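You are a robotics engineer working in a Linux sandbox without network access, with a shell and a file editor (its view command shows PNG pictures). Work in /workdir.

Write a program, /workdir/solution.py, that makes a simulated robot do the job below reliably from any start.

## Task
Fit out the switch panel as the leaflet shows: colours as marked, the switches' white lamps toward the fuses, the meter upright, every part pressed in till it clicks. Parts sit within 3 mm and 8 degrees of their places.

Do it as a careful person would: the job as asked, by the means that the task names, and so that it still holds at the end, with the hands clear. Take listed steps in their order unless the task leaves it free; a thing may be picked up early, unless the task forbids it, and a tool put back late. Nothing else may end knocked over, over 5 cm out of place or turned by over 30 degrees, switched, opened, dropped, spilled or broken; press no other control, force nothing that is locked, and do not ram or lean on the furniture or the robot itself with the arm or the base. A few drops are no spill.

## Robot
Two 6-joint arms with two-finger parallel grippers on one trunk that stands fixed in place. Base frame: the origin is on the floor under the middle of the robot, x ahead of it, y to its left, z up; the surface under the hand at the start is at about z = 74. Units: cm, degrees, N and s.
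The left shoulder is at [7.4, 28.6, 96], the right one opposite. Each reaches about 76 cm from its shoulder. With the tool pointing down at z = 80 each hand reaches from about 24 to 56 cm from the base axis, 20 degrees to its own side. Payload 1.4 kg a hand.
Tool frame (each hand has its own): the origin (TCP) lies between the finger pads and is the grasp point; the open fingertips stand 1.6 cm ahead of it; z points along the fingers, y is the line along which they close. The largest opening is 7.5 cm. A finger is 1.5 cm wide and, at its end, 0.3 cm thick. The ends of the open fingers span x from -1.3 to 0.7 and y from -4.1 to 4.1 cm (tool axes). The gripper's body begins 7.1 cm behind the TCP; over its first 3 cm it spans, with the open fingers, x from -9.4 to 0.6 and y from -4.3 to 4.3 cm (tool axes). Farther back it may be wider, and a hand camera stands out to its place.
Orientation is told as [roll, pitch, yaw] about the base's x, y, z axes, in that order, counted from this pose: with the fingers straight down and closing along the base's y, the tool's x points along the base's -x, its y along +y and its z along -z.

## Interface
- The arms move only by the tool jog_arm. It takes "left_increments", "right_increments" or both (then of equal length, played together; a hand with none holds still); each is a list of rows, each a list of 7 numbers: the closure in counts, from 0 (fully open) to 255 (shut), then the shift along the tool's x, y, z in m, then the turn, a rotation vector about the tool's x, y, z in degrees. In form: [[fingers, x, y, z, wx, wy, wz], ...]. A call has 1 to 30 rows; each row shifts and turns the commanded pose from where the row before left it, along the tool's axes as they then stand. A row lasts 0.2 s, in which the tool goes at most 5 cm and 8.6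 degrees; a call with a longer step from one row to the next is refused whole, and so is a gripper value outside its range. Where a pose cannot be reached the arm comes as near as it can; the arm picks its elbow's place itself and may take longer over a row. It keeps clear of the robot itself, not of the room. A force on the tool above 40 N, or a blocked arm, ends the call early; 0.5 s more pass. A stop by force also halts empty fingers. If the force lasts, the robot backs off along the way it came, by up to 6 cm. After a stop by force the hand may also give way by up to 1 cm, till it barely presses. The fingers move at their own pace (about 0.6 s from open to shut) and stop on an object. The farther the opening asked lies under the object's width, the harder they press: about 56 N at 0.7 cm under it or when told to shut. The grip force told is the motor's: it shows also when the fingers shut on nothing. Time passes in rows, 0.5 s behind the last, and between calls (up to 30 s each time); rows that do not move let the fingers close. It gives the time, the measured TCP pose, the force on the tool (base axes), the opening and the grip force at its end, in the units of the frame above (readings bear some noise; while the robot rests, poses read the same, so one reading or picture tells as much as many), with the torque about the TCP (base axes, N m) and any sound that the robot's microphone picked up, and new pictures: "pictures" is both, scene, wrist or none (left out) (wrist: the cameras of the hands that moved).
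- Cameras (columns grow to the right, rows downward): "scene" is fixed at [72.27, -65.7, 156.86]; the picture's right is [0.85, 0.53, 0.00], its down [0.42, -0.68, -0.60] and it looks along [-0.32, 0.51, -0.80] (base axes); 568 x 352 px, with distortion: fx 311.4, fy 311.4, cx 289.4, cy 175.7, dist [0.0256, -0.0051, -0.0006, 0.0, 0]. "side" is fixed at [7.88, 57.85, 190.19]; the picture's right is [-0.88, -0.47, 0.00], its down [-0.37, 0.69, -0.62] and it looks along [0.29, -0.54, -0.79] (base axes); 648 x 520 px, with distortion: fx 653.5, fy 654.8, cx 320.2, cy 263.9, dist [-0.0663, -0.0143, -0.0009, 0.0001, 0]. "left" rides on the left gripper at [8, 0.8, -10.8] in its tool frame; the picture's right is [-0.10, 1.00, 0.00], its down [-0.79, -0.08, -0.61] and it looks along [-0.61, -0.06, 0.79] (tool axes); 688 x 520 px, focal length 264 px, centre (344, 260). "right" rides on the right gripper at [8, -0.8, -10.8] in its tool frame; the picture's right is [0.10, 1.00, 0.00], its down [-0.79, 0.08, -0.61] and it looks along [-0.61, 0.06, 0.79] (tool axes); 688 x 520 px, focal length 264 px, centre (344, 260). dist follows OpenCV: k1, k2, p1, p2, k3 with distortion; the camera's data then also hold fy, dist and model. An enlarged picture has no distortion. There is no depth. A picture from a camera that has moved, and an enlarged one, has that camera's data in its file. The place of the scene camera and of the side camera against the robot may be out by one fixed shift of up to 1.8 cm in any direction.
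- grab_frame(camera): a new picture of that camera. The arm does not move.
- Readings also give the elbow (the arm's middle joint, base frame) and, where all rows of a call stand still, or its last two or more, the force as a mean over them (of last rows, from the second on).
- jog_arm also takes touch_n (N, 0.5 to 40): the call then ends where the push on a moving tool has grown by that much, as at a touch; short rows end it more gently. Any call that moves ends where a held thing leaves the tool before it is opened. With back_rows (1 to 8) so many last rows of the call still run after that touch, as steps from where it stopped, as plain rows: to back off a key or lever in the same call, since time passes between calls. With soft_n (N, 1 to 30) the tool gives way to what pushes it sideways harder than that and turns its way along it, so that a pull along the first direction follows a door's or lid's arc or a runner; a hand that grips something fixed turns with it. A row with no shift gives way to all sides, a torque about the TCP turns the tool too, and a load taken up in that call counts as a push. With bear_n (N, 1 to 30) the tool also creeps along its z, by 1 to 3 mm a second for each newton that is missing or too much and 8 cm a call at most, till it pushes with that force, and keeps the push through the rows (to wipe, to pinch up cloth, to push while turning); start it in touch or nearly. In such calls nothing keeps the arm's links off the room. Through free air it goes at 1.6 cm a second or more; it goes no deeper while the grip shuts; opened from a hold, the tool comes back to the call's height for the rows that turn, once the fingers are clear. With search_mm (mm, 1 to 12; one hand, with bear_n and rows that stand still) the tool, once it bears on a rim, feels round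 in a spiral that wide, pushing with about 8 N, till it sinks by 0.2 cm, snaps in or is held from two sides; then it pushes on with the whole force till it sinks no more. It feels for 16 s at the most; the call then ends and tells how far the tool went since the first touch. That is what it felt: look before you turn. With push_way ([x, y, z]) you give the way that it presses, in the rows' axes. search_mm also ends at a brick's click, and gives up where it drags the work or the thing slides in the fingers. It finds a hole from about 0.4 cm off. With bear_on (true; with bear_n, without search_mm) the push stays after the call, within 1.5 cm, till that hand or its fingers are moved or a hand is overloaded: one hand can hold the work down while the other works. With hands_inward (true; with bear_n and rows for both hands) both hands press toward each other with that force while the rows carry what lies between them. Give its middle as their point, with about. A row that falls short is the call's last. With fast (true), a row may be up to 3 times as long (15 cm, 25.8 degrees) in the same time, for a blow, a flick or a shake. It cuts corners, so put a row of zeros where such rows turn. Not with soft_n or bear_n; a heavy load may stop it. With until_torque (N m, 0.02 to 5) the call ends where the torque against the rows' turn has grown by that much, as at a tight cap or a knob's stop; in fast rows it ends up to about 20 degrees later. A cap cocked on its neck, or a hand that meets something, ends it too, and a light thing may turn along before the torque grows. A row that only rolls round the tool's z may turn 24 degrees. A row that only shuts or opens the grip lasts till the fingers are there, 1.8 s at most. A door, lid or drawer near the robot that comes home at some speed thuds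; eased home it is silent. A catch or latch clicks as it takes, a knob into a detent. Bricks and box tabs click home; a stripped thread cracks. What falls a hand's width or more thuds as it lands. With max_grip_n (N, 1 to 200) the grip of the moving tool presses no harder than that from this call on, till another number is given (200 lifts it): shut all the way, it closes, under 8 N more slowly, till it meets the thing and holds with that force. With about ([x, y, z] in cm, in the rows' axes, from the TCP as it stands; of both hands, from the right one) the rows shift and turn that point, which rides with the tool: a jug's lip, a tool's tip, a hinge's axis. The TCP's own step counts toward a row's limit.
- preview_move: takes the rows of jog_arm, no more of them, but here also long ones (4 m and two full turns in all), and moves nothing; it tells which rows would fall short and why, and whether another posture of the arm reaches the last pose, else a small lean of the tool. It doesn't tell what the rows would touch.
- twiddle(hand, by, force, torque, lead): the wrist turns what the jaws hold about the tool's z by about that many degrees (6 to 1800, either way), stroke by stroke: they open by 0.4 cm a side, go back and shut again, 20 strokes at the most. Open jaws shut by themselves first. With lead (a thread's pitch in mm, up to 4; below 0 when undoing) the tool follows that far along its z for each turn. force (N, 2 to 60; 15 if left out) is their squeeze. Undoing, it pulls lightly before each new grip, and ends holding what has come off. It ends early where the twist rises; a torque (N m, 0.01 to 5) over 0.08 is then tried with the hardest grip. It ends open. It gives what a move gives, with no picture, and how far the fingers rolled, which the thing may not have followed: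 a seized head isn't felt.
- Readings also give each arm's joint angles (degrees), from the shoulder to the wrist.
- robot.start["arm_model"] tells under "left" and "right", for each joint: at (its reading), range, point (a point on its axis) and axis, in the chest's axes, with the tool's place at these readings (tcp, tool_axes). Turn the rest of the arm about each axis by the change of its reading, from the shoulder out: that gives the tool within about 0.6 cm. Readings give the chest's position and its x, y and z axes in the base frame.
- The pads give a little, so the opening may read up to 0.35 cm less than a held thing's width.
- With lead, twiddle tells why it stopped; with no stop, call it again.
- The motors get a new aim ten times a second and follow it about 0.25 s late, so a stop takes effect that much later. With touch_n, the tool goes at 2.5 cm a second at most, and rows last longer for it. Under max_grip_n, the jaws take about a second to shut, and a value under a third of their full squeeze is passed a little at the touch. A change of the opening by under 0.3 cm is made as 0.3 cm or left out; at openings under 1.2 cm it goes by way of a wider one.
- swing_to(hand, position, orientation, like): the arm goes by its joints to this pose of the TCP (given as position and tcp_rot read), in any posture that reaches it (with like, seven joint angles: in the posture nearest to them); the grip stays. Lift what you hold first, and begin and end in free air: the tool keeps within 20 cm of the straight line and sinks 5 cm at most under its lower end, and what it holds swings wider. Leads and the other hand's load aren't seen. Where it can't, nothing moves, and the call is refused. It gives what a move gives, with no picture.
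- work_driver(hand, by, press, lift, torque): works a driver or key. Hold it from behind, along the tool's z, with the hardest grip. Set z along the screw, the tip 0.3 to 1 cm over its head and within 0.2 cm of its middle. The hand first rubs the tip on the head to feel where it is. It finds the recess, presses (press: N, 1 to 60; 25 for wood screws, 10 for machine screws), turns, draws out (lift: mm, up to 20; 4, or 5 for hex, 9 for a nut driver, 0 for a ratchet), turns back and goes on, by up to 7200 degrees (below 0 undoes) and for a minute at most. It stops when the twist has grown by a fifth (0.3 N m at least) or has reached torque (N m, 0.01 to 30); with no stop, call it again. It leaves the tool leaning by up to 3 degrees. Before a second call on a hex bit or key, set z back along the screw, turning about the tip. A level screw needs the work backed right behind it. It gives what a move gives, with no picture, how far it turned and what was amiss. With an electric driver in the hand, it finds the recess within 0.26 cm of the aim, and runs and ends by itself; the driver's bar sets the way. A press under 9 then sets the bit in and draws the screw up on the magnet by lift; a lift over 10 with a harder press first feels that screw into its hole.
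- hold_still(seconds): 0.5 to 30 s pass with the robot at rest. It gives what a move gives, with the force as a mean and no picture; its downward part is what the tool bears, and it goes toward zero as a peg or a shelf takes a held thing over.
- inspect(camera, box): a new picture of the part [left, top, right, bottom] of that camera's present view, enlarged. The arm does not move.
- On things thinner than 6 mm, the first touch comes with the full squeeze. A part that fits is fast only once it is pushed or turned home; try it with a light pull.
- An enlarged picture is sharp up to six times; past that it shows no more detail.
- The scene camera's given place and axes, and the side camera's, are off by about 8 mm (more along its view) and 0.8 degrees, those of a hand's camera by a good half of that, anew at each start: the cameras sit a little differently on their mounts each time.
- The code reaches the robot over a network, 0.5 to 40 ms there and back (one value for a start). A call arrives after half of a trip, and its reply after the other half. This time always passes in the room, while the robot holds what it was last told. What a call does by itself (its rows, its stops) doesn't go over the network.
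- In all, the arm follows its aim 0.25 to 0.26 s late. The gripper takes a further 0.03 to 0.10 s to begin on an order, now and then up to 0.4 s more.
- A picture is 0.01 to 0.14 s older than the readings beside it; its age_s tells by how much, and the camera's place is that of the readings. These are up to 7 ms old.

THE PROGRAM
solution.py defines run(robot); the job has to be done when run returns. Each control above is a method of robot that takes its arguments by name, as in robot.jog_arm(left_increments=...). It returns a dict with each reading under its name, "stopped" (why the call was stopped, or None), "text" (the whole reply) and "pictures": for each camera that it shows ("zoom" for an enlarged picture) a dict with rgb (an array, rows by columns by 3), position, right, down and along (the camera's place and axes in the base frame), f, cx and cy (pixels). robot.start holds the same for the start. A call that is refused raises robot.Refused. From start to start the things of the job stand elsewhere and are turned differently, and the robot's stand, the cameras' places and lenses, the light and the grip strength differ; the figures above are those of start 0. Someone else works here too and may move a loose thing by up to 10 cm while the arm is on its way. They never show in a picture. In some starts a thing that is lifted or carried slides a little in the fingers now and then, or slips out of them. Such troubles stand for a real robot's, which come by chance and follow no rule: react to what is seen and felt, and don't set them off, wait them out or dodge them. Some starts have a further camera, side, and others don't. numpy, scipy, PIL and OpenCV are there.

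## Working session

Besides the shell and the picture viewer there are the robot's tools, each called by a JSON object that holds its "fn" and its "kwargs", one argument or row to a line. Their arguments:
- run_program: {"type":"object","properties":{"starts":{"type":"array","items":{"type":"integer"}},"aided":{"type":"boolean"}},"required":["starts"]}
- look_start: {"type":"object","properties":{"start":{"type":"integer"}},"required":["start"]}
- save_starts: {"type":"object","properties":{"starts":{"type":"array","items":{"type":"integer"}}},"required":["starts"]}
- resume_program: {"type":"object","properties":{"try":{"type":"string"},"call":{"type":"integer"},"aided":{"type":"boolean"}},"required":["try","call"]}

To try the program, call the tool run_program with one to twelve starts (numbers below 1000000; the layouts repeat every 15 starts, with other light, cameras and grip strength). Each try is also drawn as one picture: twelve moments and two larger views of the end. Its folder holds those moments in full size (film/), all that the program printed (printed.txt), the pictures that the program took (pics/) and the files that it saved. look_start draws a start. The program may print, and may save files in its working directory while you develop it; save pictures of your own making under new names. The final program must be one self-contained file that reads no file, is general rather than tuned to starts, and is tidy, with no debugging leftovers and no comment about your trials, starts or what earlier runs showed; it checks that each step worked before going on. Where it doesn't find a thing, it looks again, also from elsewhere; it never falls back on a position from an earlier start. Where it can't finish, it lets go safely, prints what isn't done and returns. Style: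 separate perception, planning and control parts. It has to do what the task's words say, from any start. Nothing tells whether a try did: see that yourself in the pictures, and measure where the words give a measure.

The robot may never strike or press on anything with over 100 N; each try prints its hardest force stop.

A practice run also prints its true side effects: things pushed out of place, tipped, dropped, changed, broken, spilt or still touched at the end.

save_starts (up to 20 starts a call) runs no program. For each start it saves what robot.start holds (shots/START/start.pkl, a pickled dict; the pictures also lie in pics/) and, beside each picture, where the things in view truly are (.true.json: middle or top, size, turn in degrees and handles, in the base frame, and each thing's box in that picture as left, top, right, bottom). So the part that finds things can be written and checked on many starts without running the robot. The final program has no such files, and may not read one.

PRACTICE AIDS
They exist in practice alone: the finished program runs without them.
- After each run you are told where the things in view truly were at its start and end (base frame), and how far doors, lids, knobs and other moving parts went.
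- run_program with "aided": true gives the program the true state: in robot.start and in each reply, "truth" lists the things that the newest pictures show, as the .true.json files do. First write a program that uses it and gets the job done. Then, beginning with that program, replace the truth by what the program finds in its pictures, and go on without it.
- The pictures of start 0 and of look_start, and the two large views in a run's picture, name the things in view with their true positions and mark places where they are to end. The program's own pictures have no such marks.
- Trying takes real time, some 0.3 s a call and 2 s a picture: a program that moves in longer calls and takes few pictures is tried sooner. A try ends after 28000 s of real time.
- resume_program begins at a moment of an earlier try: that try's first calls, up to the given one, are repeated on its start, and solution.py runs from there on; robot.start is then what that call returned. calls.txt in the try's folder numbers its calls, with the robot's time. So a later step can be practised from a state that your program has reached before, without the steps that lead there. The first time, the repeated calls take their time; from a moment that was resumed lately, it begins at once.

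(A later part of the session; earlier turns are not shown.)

```bash
cd /workdir && cat src/h_control.py src/i_looking.py
```

```text
# =============================================================================================
# Control: one arm
# =============================================================================================

FRICTION_LAG = np.array([0.35, 1.15, 0.45, 0.75, 0.55, 0.5])     # degrees a joint trails its aim
SAG = np.array([0, 0, 0.3, 0, 0, 0])                             # degrees it settles below its aim
SHAKE = 2 * FRICTION_LAG * [1, 1, -1, -1, 1, 1]
YIELD = np.array([0.01, 0.033, 0.033, 0.35, 0.4, 0.4])           # degrees a N m of a push, unread
NO_FORCE = np.zeros(3)


class Setback(Exception):
    """A step did not work out."""


class Arm:
    """Drives one arm in joint space, and keeps track of what it has been told.

    The joints are soft: an aim beyond a contact is a force, and a shake frees them of friction.
    """

    def __init__(self, robot, hand, pair):
        self.robot, self.hand, self.pair = robot, hand, pair
        self.chain = Chain(robot.start, hand)
        self.wood = WOOD
        self.closure = 0
        self.grip = None
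        self.clicks = 0
        self.note(robot.start)
        self.aim = self.q

    def note(self, reply):
        self.reply = reply
        self.q = self.chain.read_joints(reply)
        self.opening = reply[self.hand + "_opening"]

    @property
    def tool(self):
        return self.chain.tool(self.q)

    def reset_aim(self):
        """Makes the last joint readings the robot's aim, whatever it was before."""
        self.aim = np.clip(self.q, JOINT_LOW - 1, JOINT_HIGH + 1)
        T = self.chain.nominal(self.aim)
        angles = Rotation.from_matrix(T[:3, :3] @ TOOL_DOWN).as_euler("xyz", degrees=True)
        try:
            self.note(self.robot.swing_to(hand=self.hand, position=T[:3, 3].tolist(),
                                          orientation=angles.tolist(),
                                          like=list(self.reply[self.hand + "_joint angles"])))
        except self.robot.Refused as refusal:
            print(f"The {self.hand} arm keeps its aim: {refusal}")

    def play(self, aims, **options):
        """Runs through joint aims, one a row."""
        if not np.all(np.isfinite(aims)):
            raise Setback("a pose is out of reach")
        for first in range(0, len(aims), 30):
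            chunk = np.array(aims[first:first + 30])
            poses = self.chain.nominal(np.r_[[self.aim], chunk])
            rows = [[int(self.closure), *(step[3:] / 100).tolist(), *step[:3].tolist()]
                    for step in twist_of(inv(poses[:-1]) @ poses[1:])]
            reply = self.robot.jog_arm(**{self.hand + "_increments": rows}, **options)
            self.note(reply)
            self.aim = chunk[-1]
            self.clicks += "snap" in reply["text"] or "click" in reply["text"]
            if reply["stopped"] or "out of reach" in reply["text"]:
                for arm in self.pair.values():
                    arm.note(reply)
                    arm.reset_aim()
                raise Setback(reply["stopped"] or "a pose is out of reach")

    def paced(self, waypoints, step):
        """Aims along straight legs in joint space, at most step cm and 2 step degrees apart."""
        if not np.all(np.isfinite(waypoints)):
            raise Setback("a pose is out of reach")
        legs = zip([self.aim] + list(waypoints), waypoints)
        path = np.concatenate([[self.aim]] + [np.linspace(a, b, 61)[1:] for a, b in legs])
        poses = self.chain.nominal(path)
        moves = twist_of(inv(poses[:-1]) @ poses[1:])
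        effort = np.r_[0, np.cumsum(np.maximum(np.linalg.norm(moves[:, :3], axis=1) / 2,
                                               np.linalg.norm(moves[:, 3:], axis=1)) / step + 1e-9)]
        count = int(effort[-1]) + 2
        weights = np.minimum(np.minimum(np.arange(count), np.arange(count)[::-1]) + 1, 2)
        marks = np.cumsum(weights) / weights.sum() * effort[-1]
        return list(np.stack([np.interp(marks, effort, joint) for joint in path.T], axis=1))

    def move(self, waypoints, settle=True, step=3.8):
        """Goes through joint angles in free air."""
        aims = self.paced([q - SAG for q in waypoints], step)
        self.play(aims + [aims[-1] + (-1) ** i * (1 - i / 12) * SHAKE for i in range(13 * settle)])

    def aim_for(self, T, force=NO_FORCE, point=None):
        """The aim at which the tool, standing at T, pushes with this force at a point."""
        q = self.chain.joints_for(T)
        load = torques(self.chain, q, T[:3, 3] if point is None else point, force)
        return q + load * (1 / STIFFNESS + YIELD) - SAG

    def pushing_tool(self, force, point):
        """The tool's pose while it pushes so."""
        return self.chain.tool(self.q - YIELD * torques(self.chain, self.q, point, force))

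    def glide(self, legs, shake=0.5, rest=6):
        """Goes slowly through pairs of an aim and a number of rows, under a shake that dies away."""
        aims = [self.aim]
        for aim, rows in legs:
            aims += list(np.linspace(aims[-1], aim, rows + 1)[1:])
        shakes = np.r_[np.full(len(aims) - 1, shake), np.linspace(shake, 0, rest + 1)[1:]]
        aims = aims[1:] + [aims[-1]] * rest
        self.play([aim + (-1) ** i * size * SHAKE for i, (aim, size) in enumerate(zip(aims, shakes))])

    def slide_to(self, T, force=NO_FORCE, point=None, pace=0.4):
        """Takes the tool along a straight line, and ends pushing with a force."""
        start = self.chain.tool(self.aim + SAG)
        change = np.r_[rotvec(T[:3, :3] @ start[:3, :3].T), T[:3, 3] - start[:3, 3]]
        rows = int(max(np.linalg.norm(change[3:]) / pace, np.linalg.norm(change[:3]) / 3)) + 3
        between = [about(start[:3, 3], nudge(change * k / rows)) @ start for k in range(1, rows)]
        aims = [self.aim_for(tool) for tool in between]
        legs = [(aim, 1) for aim in aims if np.all(np.isfinite(aim))]
        self.glide(legs + [(self.aim_for(T), rows - len(legs)), (self.aim_for(T, force, point), 3)])

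    def reach(self, T, tolerance=0.1):
        """Slides the tool to a pose in free air, and makes up for what the readings say it misses."""
        self.slide_to(T)
        for _ in range(2):
            miss = self.chain.joints_for(T) - self.q
            if np.linalg.norm(apply(self.tool, TIP) - apply(T, TIP)) < tolerance:
                break
            self.glide([(self.aim + 0.7 * np.clip(miss, -FRICTION_LAG, FRICTION_LAG), 2)], shake=0.8, rest=8)

    def bear_down(self, touch, point, travel):
        """Presses on a point that may sink so far: harder and harder till a click, at last in jabs."""
        clicks, top, force = self.clicks, point[2], 3

        def aim(force):
            return self.aim_for(shift(point) @ touch.stance, -force * EZ, point)

        self.slide_to(shift(point) @ touch.stance, -force * EZ, point)
        for harder in np.linspace(force, touch.strength, 8)[1:]:
            sunk = top - (self.pushing_tool(-force * EZ, point) @ inv(touch.stance))[2, 3]
            point, force = np.r_[point[:2], top - np.clip(sunk, 0, travel)], harder
            self.glide([(aim(force), 3)], shake=0.25, rest=3)
            if self.clicks > clicks:
                break
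        for jab in ([7, 7], [7, 14, 14, 7]):
            if self.clicks == clicks:
                self.play([aim(force + extra) for extra in jab + [0]])
        self.glide([(aim(0), 3 + int(force / 4))], shake=0, rest=1)

    def set_opening(self, opening, **options):
        self.closure = round(255 * np.clip(1 - opening / WIDEST, 0, 1))
        self.play([self.aim] * 3, **options)

    def view(self, picture):
        lens = np.array([[picture["f"], 0, picture["cx"] - 0.5], [0, picture["f"], picture["cy"] - 0.5],
                         [0, 0, 1]])
        tool = self.tool
        return View(np.asarray(picture["rgb"]), lens, tool @ self.chain.mount, self.wood,
                    hand_blinds(tool, self.opening))

    def framing(self):
        """The geometry of the camera's whole view from here, without taking a picture."""
        return self.view(self.robot.start["pictures"][self.hand])

    def look(self):
        return self.view(self.robot.grab_frame(camera=self.hand)["pictures"][self.hand])

    def look_at(self, points, border=8):
        """An enlarged view of these points."""
        whole = self.framing()
        pixels = np.clip(whole.project(points), 0, whole.size)
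        middle = (pixels.min(axis=0) + pixels.max(axis=0)) / 2
        zoom = np.clip(np.min(whole.size / (np.ptp(pixels, axis=0) + 2 * border)), 1.05, 6)
        half = whole.size / zoom / 2
        middle = np.clip(middle, half, whole.size - half)
        box = np.r_[np.ceil(middle - half), np.floor(middle + half)].astype(int).tolist()
        return self.view(self.robot.inspect(camera=self.hand, box=box)["pictures"]["zoom"])
# =============================================================================================
# The job: going about and looking
# =============================================================================================

PARKED = {hand: np.array([SIDE[hand] * 35, -12, 88, 72, 0, 0]) for hand in HANDS}
BENCH = np.array([[x, y, TABLE + 0.3] for x in np.arange(24, 80, 1.5) for y in np.arange(-64, 48, 2.0)])
PANEL_SPOTS = np.array([[x, y, 0] for x in (-13.5, -8, 0, 8, 13.5) for y in (-6.8, 6.8)], float)


class Lookout:
    """Moves the arms through free air, one at a time, and keeps the scene up to date."""

    def __init__(self, robot):
        self.arms = {}
        self.arms.update({hand: Arm(robot, hand, self.arms) for hand in HANDS})
        self.chains = [arm.chain for arm in self.arms.values()]
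        self.scene = Scene()
        self.active = None

    def park(self):
        if self.active:
            self.go(self.active, PARKED[self.active.hand], settle=False)
            self.active = None

    def room(self, arm):
        load = apply(arm.grip.pose, arm.grip.kind.skin) if arm.grip else None
        return Room(arm.chain, self.scene.bodies(), arm.opening, load)

    def go(self, arm, q, settle=True):
        """Takes an arm to these joint angles, after the other has made room."""
        if self.active is not arm:
            self.park()
            self.active = arm
        route = self.room(arm).route(arm.aim + SAG, q) if joint_margin(q) >= 0 else None
        if route is None:
            raise Setback("there is no free way")
        arm.move(route, settle, step=2.5 if arm.grip else 3.8)

    def viewpoints(self, arm, points, distances, elevations, without=None):
        """Free joint angles from which the hand's camera shows these points, and the shares shown."""
        q = gazes(arm.chain, points.mean(axis=0), distances, elevations, range(0, 360, 30))
        q = q[self.room(arm).gap(q) > 3]
        blinds = self.scene.blinds(without) if without else []
        shares = in_sight(arm.chain, q, points, blinds, arm.opening, arm.framing()).mean(axis=1)
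        kept = shares >= max(0.88 * shares.max(initial=0), 0.4)
        return q[kept], shares[kept]

    def overlook(self, arm, x, y):
        """A wide view of the bench around a place, from high above and from the arm's side."""
        target = np.array([x, y, TABLE])
        way = heading(arm.chain.base[:3, 3] - target)
        q = gazes(arm.chain, target, (34, 40, 46), (50, 60, 70, 80), [way], [18])
        q = q[self.room(arm).gap(q) > 5]
        if not len(q):
            raise Setback("there is no viewpoint")
        eyes = apply(arm.chain.tool(q), arm.chain.mount[:3, 3])
        self.go(arm, q[np.argmin(np.abs(q[:, 5]) + 3 * np.linalg.norm(eyes - target - 42 * EZ, axis=1))])
        return arm.look()

    def stand_by(self):
        """Draws both arms in, and has each camera learn the bench's colour."""
        for arm in self.arms.values():
            arm.reset_aim()
            arm.move([PARKED[arm.hand]], settle=False)
        for arm in self.arms.values():
            arm.wood = wood_colour(self.overlook(arm, 45, SIDE[arm.hand] * 25).rgb)
            self.sight_fingertips(arm)

    def seek_panel(self):
        for y, hand in ((0, "right"), (0, "left"), (-25, "right"), (25, "left")):
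            fit = find_panel(self.overlook(self.arms[hand], 50, y))
            if fit:
                self.scene.panel = levelled(fit.pose)
                return
        raise Setback("the panel is not to be seen")

    def sight_panel(self, arm, lost):
        guess = self.scene.panel
        for anew in (lost, True):
            if anew:
                fit = find_panel(arm.look())
                guess = fit.pose if fit else guess
            view = arm.look_at(apply(guess, PANEL.vertices), 14)
            fit = fit_shape(PANEL, guess, [view], [4, 4, 4, 3, 3, 3],
                            (1.5, 1, 0.7, 0.4, 0.25, 0.15, 0.08, 0.06))
            if fit.share > 0.6 and fit.count > 250:
                return Sighting(arm.chain, arm.q, fit)
        return None

    def sight_fingertips(self, arm):
        for side in {-1, 1} - {np.sign(tip[1]) for tip, _ in arm.chain.fingertips}:
            tip = np.array([0.6, side * (arm.opening / 2 + 0.185), 1.58])
            ray = find_fingertip(arm.look_at(apply(arm.tool, [tip])), arm.tool, tip)
            if ray is not None:
                arm.chain.fingertips.append((tip, ray))

    def calibrate_arms(self):
        """Has each arm view the panel from many sides; again if the sightings do not agree."""
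        for _ in range(3):
            self.seek_panel()
            sightings = []
            for arm in self.arms.values():
                known = []
                choices, _ = self.viewpoints(arm, apply(self.scene.panel, PANEL_SPOTS), (19, 26, 33), (42, 60, 78))
                for _ in range(14):
                    q = most_telling(arm.chain, known, choices)
                    choices = choices[np.abs(choices - q).max(axis=1) > 1]
                    self.go(arm, q)
                    sighting = self.sight_panel(arm, lost=not known)
                    self.sight_fingertips(arm)
                    if sighting:
                        known.append(q)
                        sightings.append(sighting)
                        self.scene.panel = calibrate(sightings, self.scene.panel)
                    if len(known) == 10:
                        break
            if sum(sighting.miss(self.scene.panel) < 0.6 for sighting in sightings) >= 17:
                return
        raise Setback("the arms could not be calibrated")

    def survey_furniture(self):
        """Finds the leaflet and the wooden block."""
        scene, views = self.scene, []
        for places in (((62, 32), (62, 5), (62, -15), (66, -45)), ((45, -45), (40, -10), (40, 5), (42, 35))):
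            views += [self.overlook(self.arms["left" if y > 0 else "right"], x, y) for x, y in places]
            leaflet = find_leaflet(views)
            if leaflet is not None:
                scene.others[LEAFLET] = leaflet
                wooden_block = find_wooden_block(views, scene.blinds(without=WOODEN_BLOCK))
                if wooden_block is not None:
                    scene.others[WOODEN_BLOCK] = wooden_block
                    return
        if LEAFLET not in scene.others:
            raise Setback("the leaflet is not to be seen")

    def search_views(self, interest):
        """Wide views, one after another, each of the most that is still of interest on the bench."""
        blinds, choices = self.scene.blinds(), []
        for arm in self.arms.values():
            foot = arm.chain.base[:3, 3]
            q = np.concatenate([gazes(arm.chain, np.array([x, foot[1] + y, TABLE]), [34], (55, 75), range(0, 360, 45), [18])
                                for x in (32, 44, 56, 66) for y in range(-30, 31, 12)])
            q = q[self.room(arm).gap(q) > 4]
            q = q[::len(q) // 250 + 1]
            eyes = apply(arm.chain.tool(q), arm.chain.mount[:3, 3])
            sights = (in_sight(arm.chain, q, BENCH, blinds, arm.opening, arm.framing())
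                      * ramp(np.linalg.norm(BENCH - eyes[:, None], axis=2), 60, 38))
            choices += zip([arm] * len(q), q, sights)
        while True:
            arm, q, sight = max(choices, key=lambda choice: choice[2] @ interest * (1 + 0.4 * (choice[0] is self.active)))
            interest = interest * 0.05 ** sight
            try:
                self.go(arm, q)
                yield arm, arm.look()
            except Setback as setback:
                print(f"A viewpoint is left out: {setback}")
                yield arm, None

    def seek(self, kinds, near=None, count=14):
        """Searches the bench for these parts, first around a place where they may be."""
        scene, examined = self.scene, []
        interest = np.ones(len(BENCH)) if near is None else 1 / (1 + np.sum((BENCH - near)[:, :2] ** 2, axis=1) / 60) ** 2
        for arm, view in itertools.islice(self.search_views(interest), count):
            colours = {colour for kind in kinds if kind not in scene.loose for colour in kind.colours}
            blinds = [body.planes for body in scene.part_bodies() + scene.furniture([LEAFLET])]
            for colour, place, on_wood in find_blobs(view, colours, blinds) if view else ():
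                missing = [kind for kind in kinds if kind not in scene.loose and colour in kind.colours]
                on_panel = ray_entry(scene.tops()[0][1], view.eye, place[None], 0.5)[0] < 1
                if (missing and np.linalg.norm(place - view.eye) < 58
                        and (near is not None and colour != "black" if on_panel else on_wood)
                        and gap_to(scene.part_bodies(), np.r_[place, 0][None]) > 0.5
                        and sum(c == colour and np.linalg.norm(p - place) < 2 for c, p in examined) < 3):
                    examined.append((colour, place))
                    self.examine(arm, missing, place, 2)
            if all(kind in scene.loose for kind in kinds):
                return

    def examine(self, arm, kinds, place, slack):
        """Takes an enlarged picture of a place, and notes the part that lies there."""
        reach = 1.2 * max(kind.shape.radius for kind in kinds) + slack
        view = arm.look_at(place + corners([-reach, -reach, 0], [reach, reach, 1]) * [0.8, 0.8, 1])
        blinds = self.scene.blinds(without=kinds[0])
        finding = recognise(kinds, view.with_blinds(blinds), place, slack, self.scene.tops())
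        if finding:
            self.scene.loose[finding.kind] = finding.pose
        return finding

    def close_views(self, kind, points, elevations, count=3):
        """Gives a hand that sees these points: where it stands, and then from one new side after another."""
        arm, choices = self.active, []
        if arm and np.linalg.norm(arm.framing().eye - points.mean(axis=0)) < 25 and np.mean(
                arm.framing().with_blinds(self.scene.blinds(without=kind)).shows(points, 20, 0.2)) > 0.75:
            yield arm
        for arm in self.arms.values():
            q, shares = self.viewpoints(arm, points, (18, 26, 36), elevations, without=kind)
            ways = apply(arm.chain.tool(q), arm.chain.mount[:3, 3]) - points.mean(axis=0)
            costs = (np.abs(q - arm.q).max(axis=1) / 60 + np.linalg.norm(ways, axis=1) / 10 - 6 * shares
                     + 1.5 * (arm is not self.active))
            choices += zip(costs, [arm] * len(q), q, ways)
        for _ in range(count if choices else 0):
            _, arm, q, way = min(choices, key=lambda choice: choice[0])
            choices = [(cost + 3 * (angle_between(way, other) < 35), *rest, other) for cost, *rest, other in choices]
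            self.go(arm, q)
            yield arm

    def measure(self, kind):
        """Finds out how a loose part lies, beginning where it is expected."""
        scene = self.scene
        expected = scene.loose.pop(kind, None)
        if expected is not None:
            scene.lost[kind] = apply(expected, kind.shape.centre)
        near = scene.lost.get(kind)
        if near is not None:
            points = near + corners([-2, -2, 0], [2, 2, 0.5]) if expected is None else apply(expected, kind.skin)
            for arm in self.close_views(kind, points[points[:, 2] > TABLE + 0.2], (55, 70, 85), count=1):
                if expected is not None:
                    view = arm.look_at(apply(expected, kind.corners), 14).with_blinds(scene.blinds())
                    finding = best_of(track(kind, T, view) for T in either_way(kind, expected))
                    if finding.share > 0.8 and finding.sure and finding.in_sight > 0.6:
                        scene.loose[kind] = finding.pose
                        return
                if self.examine(arm, [kind], near, 3.5):
                    return
        self.seek([kind], near)
        if kind not in scene.loose:
            raise Setback(f"the {kind.name} is not to be seen")

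    def measure_fitted(self, kind):
        """Finds out how a part stands in its place, and tells whether it is there."""
        scene = self.scene
        place = scene.panel @ scene.fitted[kind]
        points = apply(place, kind.skin)
        for arm in self.close_views(kind, points[points[:, 2] > points[:, 2].max() - 0.3], (40, 55)):
            reach = kind.shape.radius + 3
            view = arm.look_at(place[:3, 3] + corners([-reach, -reach, 0.8], [reach, reach, 2]))
            panel = near_panel(scene.panel, view.with_blinds(body.planes for body in scene.part_bodies()))
            if panel is None:
                panel = near_panel(scene.panel, arm.look().with_blinds(body.planes for body in scene.part_bodies()))
            if panel is None:
                self.seek_panel()
                raise Setback("the panel is not where it was")
            scene.panel = levelled(panel)
            finding = plugged_finding(kind, panel, view.with_blinds(scene.blinds(without=kind)))
            if finding.sure:
                scene.fitted[kind] = inv(panel) @ finding.pose
                return True
        return False
```

```bash
cd /workdir && cat src/d_catalogue.py src/g4_touches.py
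```

```text
# The panel's frame: origin in the middle of its face, x along it, y toward the fuses, z up.
# A part's frame: origin in the middle of the end that goes in first, axes as the panel's.

TABLE = 74.0
PANEL_HEIGHT = 3.8
RAIL_HEIGHT = 0.95
COLUMNS = (-10.5, -6.5, -2.5, 1.5)
SWITCH_COLOURS = ("yellow", "blue", "green", "red")
FUSE_COLOURS = ("orange", "red", "blue", "yellow")
SWITCH_ROW, FUSE_ROW = -2.0, 4.0
COVER_AT, METER_AT, OUTLET_AT, KEY_AT = (-4.5, FUSE_ROW), (8.8, 3.6), (10.6, -2.0), (5.8, -2.0)


def panel_shape():
    arc = np.radians(np.arange(0, 91, 30))
    outline = [0.57 * np.c_[np.cos(arc + k * np.pi / 2), np.sin(arc + k * np.pi / 2)]
               + np.multiply(signs, [12.92, 6.22])
               for k, signs in enumerate([(1, 1), (-1, 1), (-1, -1), (1, -1)])]
    prisms = [Prism("black", np.concatenate(outline), 0.18 - PANEL_HEIGHT, 0),
              block("hole", 15.4, 1.4, 0, RAIL_HEIGHT, COVER_AT),
              block("hole", 1.245, 0.845, 0, 0, KEY_AT), block("hole", 4.445, 2.445, 0, 0, METER_AT),
              disc("hole", 2.845, 0, 0, OUTLET_AT)]
    for x, switch, fuse in zip(COLUMNS, SWITCH_COLOURS, FUSE_COLOURS):
        prisms += [block("hole", 2.045, 3.645, 0, 0, (x, SWITCH_ROW)),
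                   block("hole", 1.945, 0.545, RAIL_HEIGHT, RAIL_HEIGHT, (x, FUSE_ROW)),
                   block(switch, 2.43, 0.43, 0.02, 0.02, (x, -4.6)),
                   block(fuse, 0.84, 0.84, 0.02, 0.02, (x - 0.9, 2.0))]
    return Shape(prisms, spacing=0.25)


def fuse_shape(colour):
    blades = [block("metal", 0.53, 0.05, 0, 0.675, (x, 0)) for x in (-0.465, 0.465)]
    return Shape([block(colour, 1.88, 0.51, 0.675, 1.9, bevel=0.06)] + blades, spacing=0.09)


def switch_shape(colour):
    return Shape([block(colour, 2.0, 3.58, 0, 2.0, bevel=0.11),
                  block("black", 2.4, 4.2, 1.98, 2.31, bevel=0.1),
                  block(colour, 1.95, 3.36, 2.3, 3.5, bevel=0.2),
                  block("white", 1.17, 0.83, 3.51, 3.51, (0, 0.93))])


def meter_shape():
    scale = [block(colour, 1.24, 0.45, 2.83, 2.83, (x, 0.65))
             for colour, x in (("red", -1.24), ("yellow", 0), ("green", 1.24))]
    return Shape([block("black", 4.4, 2.4, 0, 1.8, bevel=0.11),
                  block("black", 5.0, 3.0, 1.8, 2.8, bevel=0.12),
                  block("white", 4.45, 2.44, 2.82, 2.82)] + scale)


PANEL = panel_shape()
COVER = Shape(frame("white", 16.08, 2.13, 0.29, 0, 0.45) + frame("white", 16.0, 2.05, 0.28, 2.35, 2.38))
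OUTLET = Shape([disc("black", 2.8, 0, 1.94, bevel=0.1), disc("black", 3.6, 1.94, 3.0),
                disc("metal", 2.39, 3.0, 3.0), disc("black", 1.95, 3.01, 3.01)])
KEY = Shape([block("red", 2.95, 0.66, 1.92, 3.79, bevel=0.17), disc("red", 2.0, 1.6, 1.92),
             block("red", 1.17, 0.77, 0, 1.6, bevel=0.08)])
WOODEN_BLOCK = Shape([block("timber", 19.0, 5.0, 0, 1.7), block("hole", 1.3, 0.9, 1.7, 1.7, (7, 0))]
                     + [block("hole", 2.0, 0.6, 1.7, 1.7, (x, 0)) for x in (-7, -3.5, 0, 3.5)], 0.25)

LEAFLET = Shape([Prism("white", [[-9.65, 0], [9.65, 0], [0, 26.5]], -21, 21)], spacing=0.8)


class Kind:
    """A part: its shape, how it may lie, and where and how it goes into the panel.

    rests are the directions that may point down; on the first few, steady, it may be set down.
    jaws are its axes along which it can be gripped, and turns the turns that leave it alike.
    It starts to go in at the height mouth, is home depth lower, and its fit is plug wide.
    """

    def __init__(self, name, shape, at, mouth, depth, plug, rests, steady, jaws, turns=(0, 180),
                 solids=None, squeeze=30, over=False, hollow=0.0):
        self.name, self.shape, self.colour = name, shape, shape.prisms[0].colour
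        self.colours = {self.colour, "white"} if name == "volt meter" else {self.colour}
        self.mouth, self.depth, self.plug = shift([*at, mouth]), depth, np.array(plug)
        self.seat = self.mouth @ shift(-depth * EZ)
        self.rests = [rest_pose(shape, down) for down in rests]
        self.steady = self.rests[:steady]
        self.jaws, self.turns = jaws, turn(EZ, np.array(turns))
        self.marked = len(turns) == 1
        self.flat = np.min(shape.high - shape.low) < 1
        self.solids, self.squeeze = solids or shape.solids, squeeze
        self.over = over        # it goes over a rail instead of into a hole
        self.hollow = hollow    # the gap that the fingertips leave when they press on its top
        self.hull = hull_planes(shape.vertices)
        self.corners = shape.vertices[ConvexHull(shape.vertices).vertices]
        self.skin = np.r_[self.corners, shape.core[::len(shape.core) // 40]]

    def nearest_turn(self, T, expected):
        """Of the poses in which the part looks as in T, the one nearest to the expected one."""
        choices = T @ self.turns
        return choices[np.argmax(np.einsum("kij,ij->k", choices[:, :3, :3], expected[:3, :3]))]


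FUSES = [Kind(colour + " fuse", fuse_shape(colour), (x, FUSE_ROW), RAIL_HEIGHT, 0.92, (1.9, 0.5),
              [EY, EX, EZ], 1, (EX, EY)) for colour, x in zip(FUSE_COLOURS, COLUMNS)]
FUSE_COVER = Kind("fuse cover", COVER, COVER_AT, RAIL_HEIGHT, RAIL_HEIGHT, (15.4, 1.4),
                  [-EZ, EY, EZ], 2, (EY, EZ), solids=[block("white", 16.0, 2.06, 0, 2.38)],
                  squeeze=15, over=True)
SWITCHES = [Kind(colour + " switch", switch_shape(colour), (x, SWITCH_ROW), 0, 1.98, (2.0, 3.6),
                 [-EZ, (1, 0, -0.1), (-1, 0, -0.1), (0, 1, -0.15), (0, -1, -0.15), EZ], 3,
                 (EX, EY, EZ), turns=(0,)) for colour, x in zip(SWITCH_COLOURS, COLUMNS)]
VOLT_METER = Kind("volt meter", meter_shape(), METER_AT, 0, 1.8, (4.4, 2.4),
                  [-EZ, (0, 1, -0.15), (0, -1, -0.15), (1, 0, -0.15), (-1, 0, -0.15), EZ], 3,
                  (EX, EY, EZ), turns=(0,))
POWER_OUTLET = Kind("power outlet", OUTLET, OUTLET_AT, 0, 1.94, (2.8, 2.8),
                    [-EZ, (0, 1, -0.2), EZ], 2, (EX,), turns=range(0, 360, 20), hollow=2.5)
MASTER_KEY = Kind("master key", KEY, KEY_AT, 0, 1.6, (1.2, 0.8),
                  [(0, 1, 0.35), (0, 1, -0.35), EX, EZ, -EZ], 1, (EX, EY), squeeze=60)
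PARTS = [*FUSES, FUSE_COVER, *SWITCHES, VOLT_METER, POWER_OUTLET, MASTER_KEY]   # the leaflet's order


# The hand, in the tool's frame. A finger's outline as x, z, and its thickness at each z.
FINGER_OUTLINE = np.array([[0.6, -7.1], [0.6, 1.58], [-0.48, 1.58], [-1.65, 0], [-3.3, -2], [-5, -4],
                           [-9.4, -5.6], [-9.4, -7.1]])
FINGER_THICKNESS = ([-7.1, -5.5, -3.5, -1.5, 0, 1.58], [2.35, 2.35, 1.45, 0.75, 0.42, 0.28])
PALM = corners([-9.4, -4.6, -10.1], [0.6, 4.6, -5.6])
TIP = np.array([0.06, 0, 1.58])
WIDEST = 7.5


def finger_points(outline, opening):
    """Points on the inner and outer faces of the two fingers."""
    x, z = outline.T
    thickness = np.interp(z, *FINGER_THICKNESS)
    return [np.concatenate([np.c_[x, side * (opening / 2 + share * thickness), z] for share in (0, 1)])
            for side in (-1, 1)]


def hand_blinds(tool, opening):
    """The fingers and the palm as convex bodies."""
    tips = finger_points(np.r_[FINGER_OUTLINE[1:6], [[0.6, -4]]], opening)
    roots = finger_points(np.r_[FINGER_OUTLINE[[0, 5, 6, 7]], [[0.6, -4]]], opening)
    return [moved_planes(tool, hull_planes(points)) for points in tips + roots + [PALM]]


def dense_outline():
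    points = []
    for start, end in zip(FINGER_OUTLINE[:-1], FINGER_OUTLINE[1:]):
        share = 0.0
        while share < 1:
            points.append(start + share * (end - start))
            share += np.interp(points[-1][1], [-5, 0], [1.6, 0.45]) / np.linalg.norm(end - start)
    return np.array(points + [[-0.3, 0.5], [-0.8, -0.7], [-1.3, -2], [-2, -3.5]])


def doubted(balls):
    """Balls that allow for more doubt the farther they lie from the fingertips."""
    distance = np.linalg.norm((balls[:, :3] - TIP)[:, ::2], axis=1)
    return np.c_[balls[:, :3], balls[:, 3] + 0.04 * np.maximum(distance - 0.6, 0)]


FINGER_BALLS = doubted(np.array([[*point, 0] for points in finger_points(dense_outline(), 0)
                                 for point in points]))
HAND_BALLS = doubted(np.array(
    [[x, y, -8.6, 1.7] for x in (-8.2, -5.7, -3.2, -0.7) for y in (-3.4, -1.1, 1.1, 3.4)]
    + [[-4.4, 0, z, 3.3] for z in (-12, -14.5, -17, -19.5)]
    + [[x, 0, -12.3, 1.0] for x in (0, 2, 4, 6)]
    + [[*point, 0.3] for point in apply(pose(rot(-37.6 * EY), [8.7, 0, -11.8]),
                                        corners([-1, -1.9, -1], [1, 1.9, 1]))]))
LINK_BALLS = {1: [[0, 0, z, 4.5] for z in (8, 14, 20, 26)],
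              2: [[x, 0, 6, 4.2] for x in (0, 6, 12, 18, 24.5)],
              3: [[3.5, 0, 0, 4], [7.4, 0, 0, 3.8], [7.4, 0, 4, 3.6], [7.4, 0, 7, 3.6]]}


def hand_balls(opening):
    """The hand as points with radii, at one opening or at each of several."""
    sides = np.r_[np.repeat([-0.5, 0.5], len(FINGER_BALLS) // 2), np.zeros(len(HAND_BALLS))]
    return np.r_[FINGER_BALLS, HAND_BALLS] + np.multiply.outer(opening, np.outer(sides, [0, 1, 0, 0]))


def carried(T, balls):
    balls = np.asarray(balls, float)
    points = apply(T, balls[..., :3])
    return np.concatenate([points, np.broadcast_to(balls[..., 3:], points.shape[:-1] + (1,))], -1)


def link_balls(frames):
    return np.concatenate([carried(frames[link], balls) for link, balls in LINK_BALLS.items()], -2)
# =============================================================================================
# Planning: pressing and dragging with the shut fingers
# =============================================================================================

STIFFNESS = np.radians([80, 80, 80, 10, 10, 10.0])       # N m a degree, of each joint's motor
FULL_TORQUE = STIFFNESS * [9.6, 9.6, 9.6, 12, 12, 12]    # held for long, more counts as a blocked arm


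class Touch:
    """A hand, the point that its fingertips touch, and the tool's pose from there.

    A drag has a way to go; a press has the strength that the arm can keep up in this stance.
    """

    def __init__(self, hand, point, stance, way=None, strength=None):
        self.hand, self.point, self.stance, self.way, self.strength = hand, point, stance, way, strength


def stances(count, steepest, rolled):
    """Random poses of the hand in which its fingertips bear on the origin; level unless rolled."""
    yaws, leans, rolls = np.random.default_rng(0).uniform(0, [360, steepest, 360], (count, 3)).T
    rolls = rolls if rolled else 180 * (rolls > 180)
    R = (turn(EZ, yaws) @ turn(EY, leans) @ turn(EZ, rolls) @ pose(TOOL_DOWN))[:, :3, :3]
    tips = corners([-0.48, -0.28, 1.58], [0.6, 0.28, 1.58])
    weights = np.exp(-(R[:, 2] @ (tips - TIP).T) / 0.06)
    lowest = weights @ tips / weights.sum(axis=1, keepdims=True)
    return pose(R) @ shift(-lowest if rolled else -(lowest + TIP) / 2)


def torques(chain, q, point, force):
    """The joints' torques for a force with which the tool pushes at a point."""
    return np.asarray(force, float) @ jacobian(chain.frames(q), point)[..., 3:, :] / 100


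def top_of(kind, T):
    """Where a finger from above meets the part, over the middle of its main body."""
    middle = apply(T, kind.solids[0].vertices.mean(axis=0))
    share = min(ray_entry(moved_planes(T, solid.planes), middle + 10 * EZ, middle[None])[0]
                for solid in kind.solids)
    return middle + 10 * (1 - share) * EZ


def pressing_touch(chains, scene, kind):
    """The way to press a part home in which the arm is strongest and least apt to slip, or None."""
    point = top_of(kind, scene.panel @ scene.fitted[kind])
    bodies, choices = scene.bodies(without=kind), stances(4000, 42, rolled=False)
    along = np.abs(choices[:, :3, 0] @ scene.panel[:3, 0]) * (kind.plug[1] < 1.5)
    best, lowest = None, np.inf
    for chain in chains:
        q = chain.joints_for(shift(point) @ choices)
        strengths = np.min(FULL_TORQUE / (np.abs(torques(chain, q, point, -EZ)) + 1e-9), axis=1)
        costs = np.where(joint_margin(q) > 4, 150 / strengths + along ** 2, np.inf)
        kept = np.argsort(costs)[:300]
        costs = costs[kept] + sum(tool_costs(chain, bodies, shift(place) @ choices[kept], np.full(len(kept), kind.hollow), 4)
                                  for place in (point + EZ, top_of(kind, scene.panel @ kind.seat))) / 2
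        if costs.min() < lowest:
            k = kept[costs.argmin()]
            best, lowest = Touch(chain.hand, point, choices[k], strength=min(strengths[k], 33)), costs.min()
    return best


def dragging_touch(chains, scene, kind):
    """A way to drag a part by its top toward where it can be gripped, or None."""
    start, bodies, grasps = scene.loose[kind], scene.bodies(without=kind), Grasps.of(kind)
    point, feet = top_of(kind, start), np.array([chain.base[:3, 3] for chain in chains])
    ways = np.array([[0, 0, 0]] + [length * rot(angle * EZ) @ EX for length in (3, 6, 10, 14, 19)
                                   for angle in range(0, 360, 15)])
    rim = np.c_[apply(start, kind.corners), np.zeros(len(kind.corners))]
    gaps = gap_to(bodies, carried(shift(np.linspace(0, ways, 20)), rim))
    distances = np.linalg.norm((point + ways)[:, None, :2] - feet[:, :2], axis=2).min(axis=1)
    kept = np.all(gaps >= np.minimum(0.8, gaps[0] - 0.05), axis=0) & (distances < distances[0] + 1)
    ways, distances = ways[kept], distances[kept]
    ends = shift(ways)[:, None] @ about(point, turn(EZ, np.array([-10, 10]))) @ start
    holds = np.min([hold_costs(chain, bodies, grasps, ends.reshape(-1, 4, 4)) + grasps.costs
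                    for chain in chains], axis=(0, 2)).reshape(len(ways), -1)
    costs = np.minimum(holds, 5).mean(axis=1) + 0.08 * distances + 0.03 * np.linalg.norm(ways, axis=1)
    choices, options = stances(12000, 66, rolled=True), []
    for chain in chains:
        first = tool_costs(chain, bodies, shift(point) @ choices, np.zeros(len(choices)), margin=1)
        usable = np.argsort(first)[:min(np.isfinite(first).sum(), 600)]
        options.append((chain, choices[usable[::len(usable) // 150 + 1]]))
    for k in np.argsort(costs):
        if costs[k] > costs[0] - 0.1:
            break
        path = shift(point + np.linspace(0, ways[k], int(np.linalg.norm(ways[k]) / 2) + 2))
        found = []
        for chain, usable in options:
            tools = (path[:, None] @ usable).reshape(-1, 4, 4)
            worst = tool_costs(chain, bodies, tools, np.zeros(len(tools)), margin=1)
            found += zip(worst.reshape(len(path), -1).max(axis=0), [chain.hand] * len(usable), usable)
        cost, hand, stance = min(found, key=lambda option: option[0], default=(np.inf, None, None))
        if np.isfinite(cost):
            return Touch(hand, point, stance, way=ways[k])
    return None


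def next_move(chains, scene, kind, doubts, staged):
    """The carry or the drag that takes a loose part on toward its place, or None."""
    return (next_transfer(chains, scene, kind, doubts, staged)
            or not kind.flat and fetching_transfer(chains, scene, kind, doubts)
            or dragging_touch(chains, scene, kind)
            or kind.flat and fetching_transfer(chains, scene, kind, doubts)
            or None)


def neighbours(scene, kind):
    """The other loose parts that lie close to this one, the nearest first."""
    skin = np.c_[apply(scene.loose[kind], kind.skin), np.zeros(len(kind.skin))]
    gaps = {other: gap_to([Body(T, other.hull, other.corners)], skin, far=12)
            for other, T in scene.loose.items() if other is not kind}
    return sorted((other for other in gaps if gaps[other] < 12), key=gaps.get)


def shut_in(chains, scene, kind):
    """Whether a loose part lies so close to the panel that it can't be taken when its turn comes."""
    if kind not in scene.loose:
        return False
    x, y, _ = apply(inv(scene.panel) @ scene.loose[kind], kind.shape.centre)
    return abs(x) < 24 and y > -9 and next_transfer(chains, scene.by_turn_of(kind), kind) is None
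```

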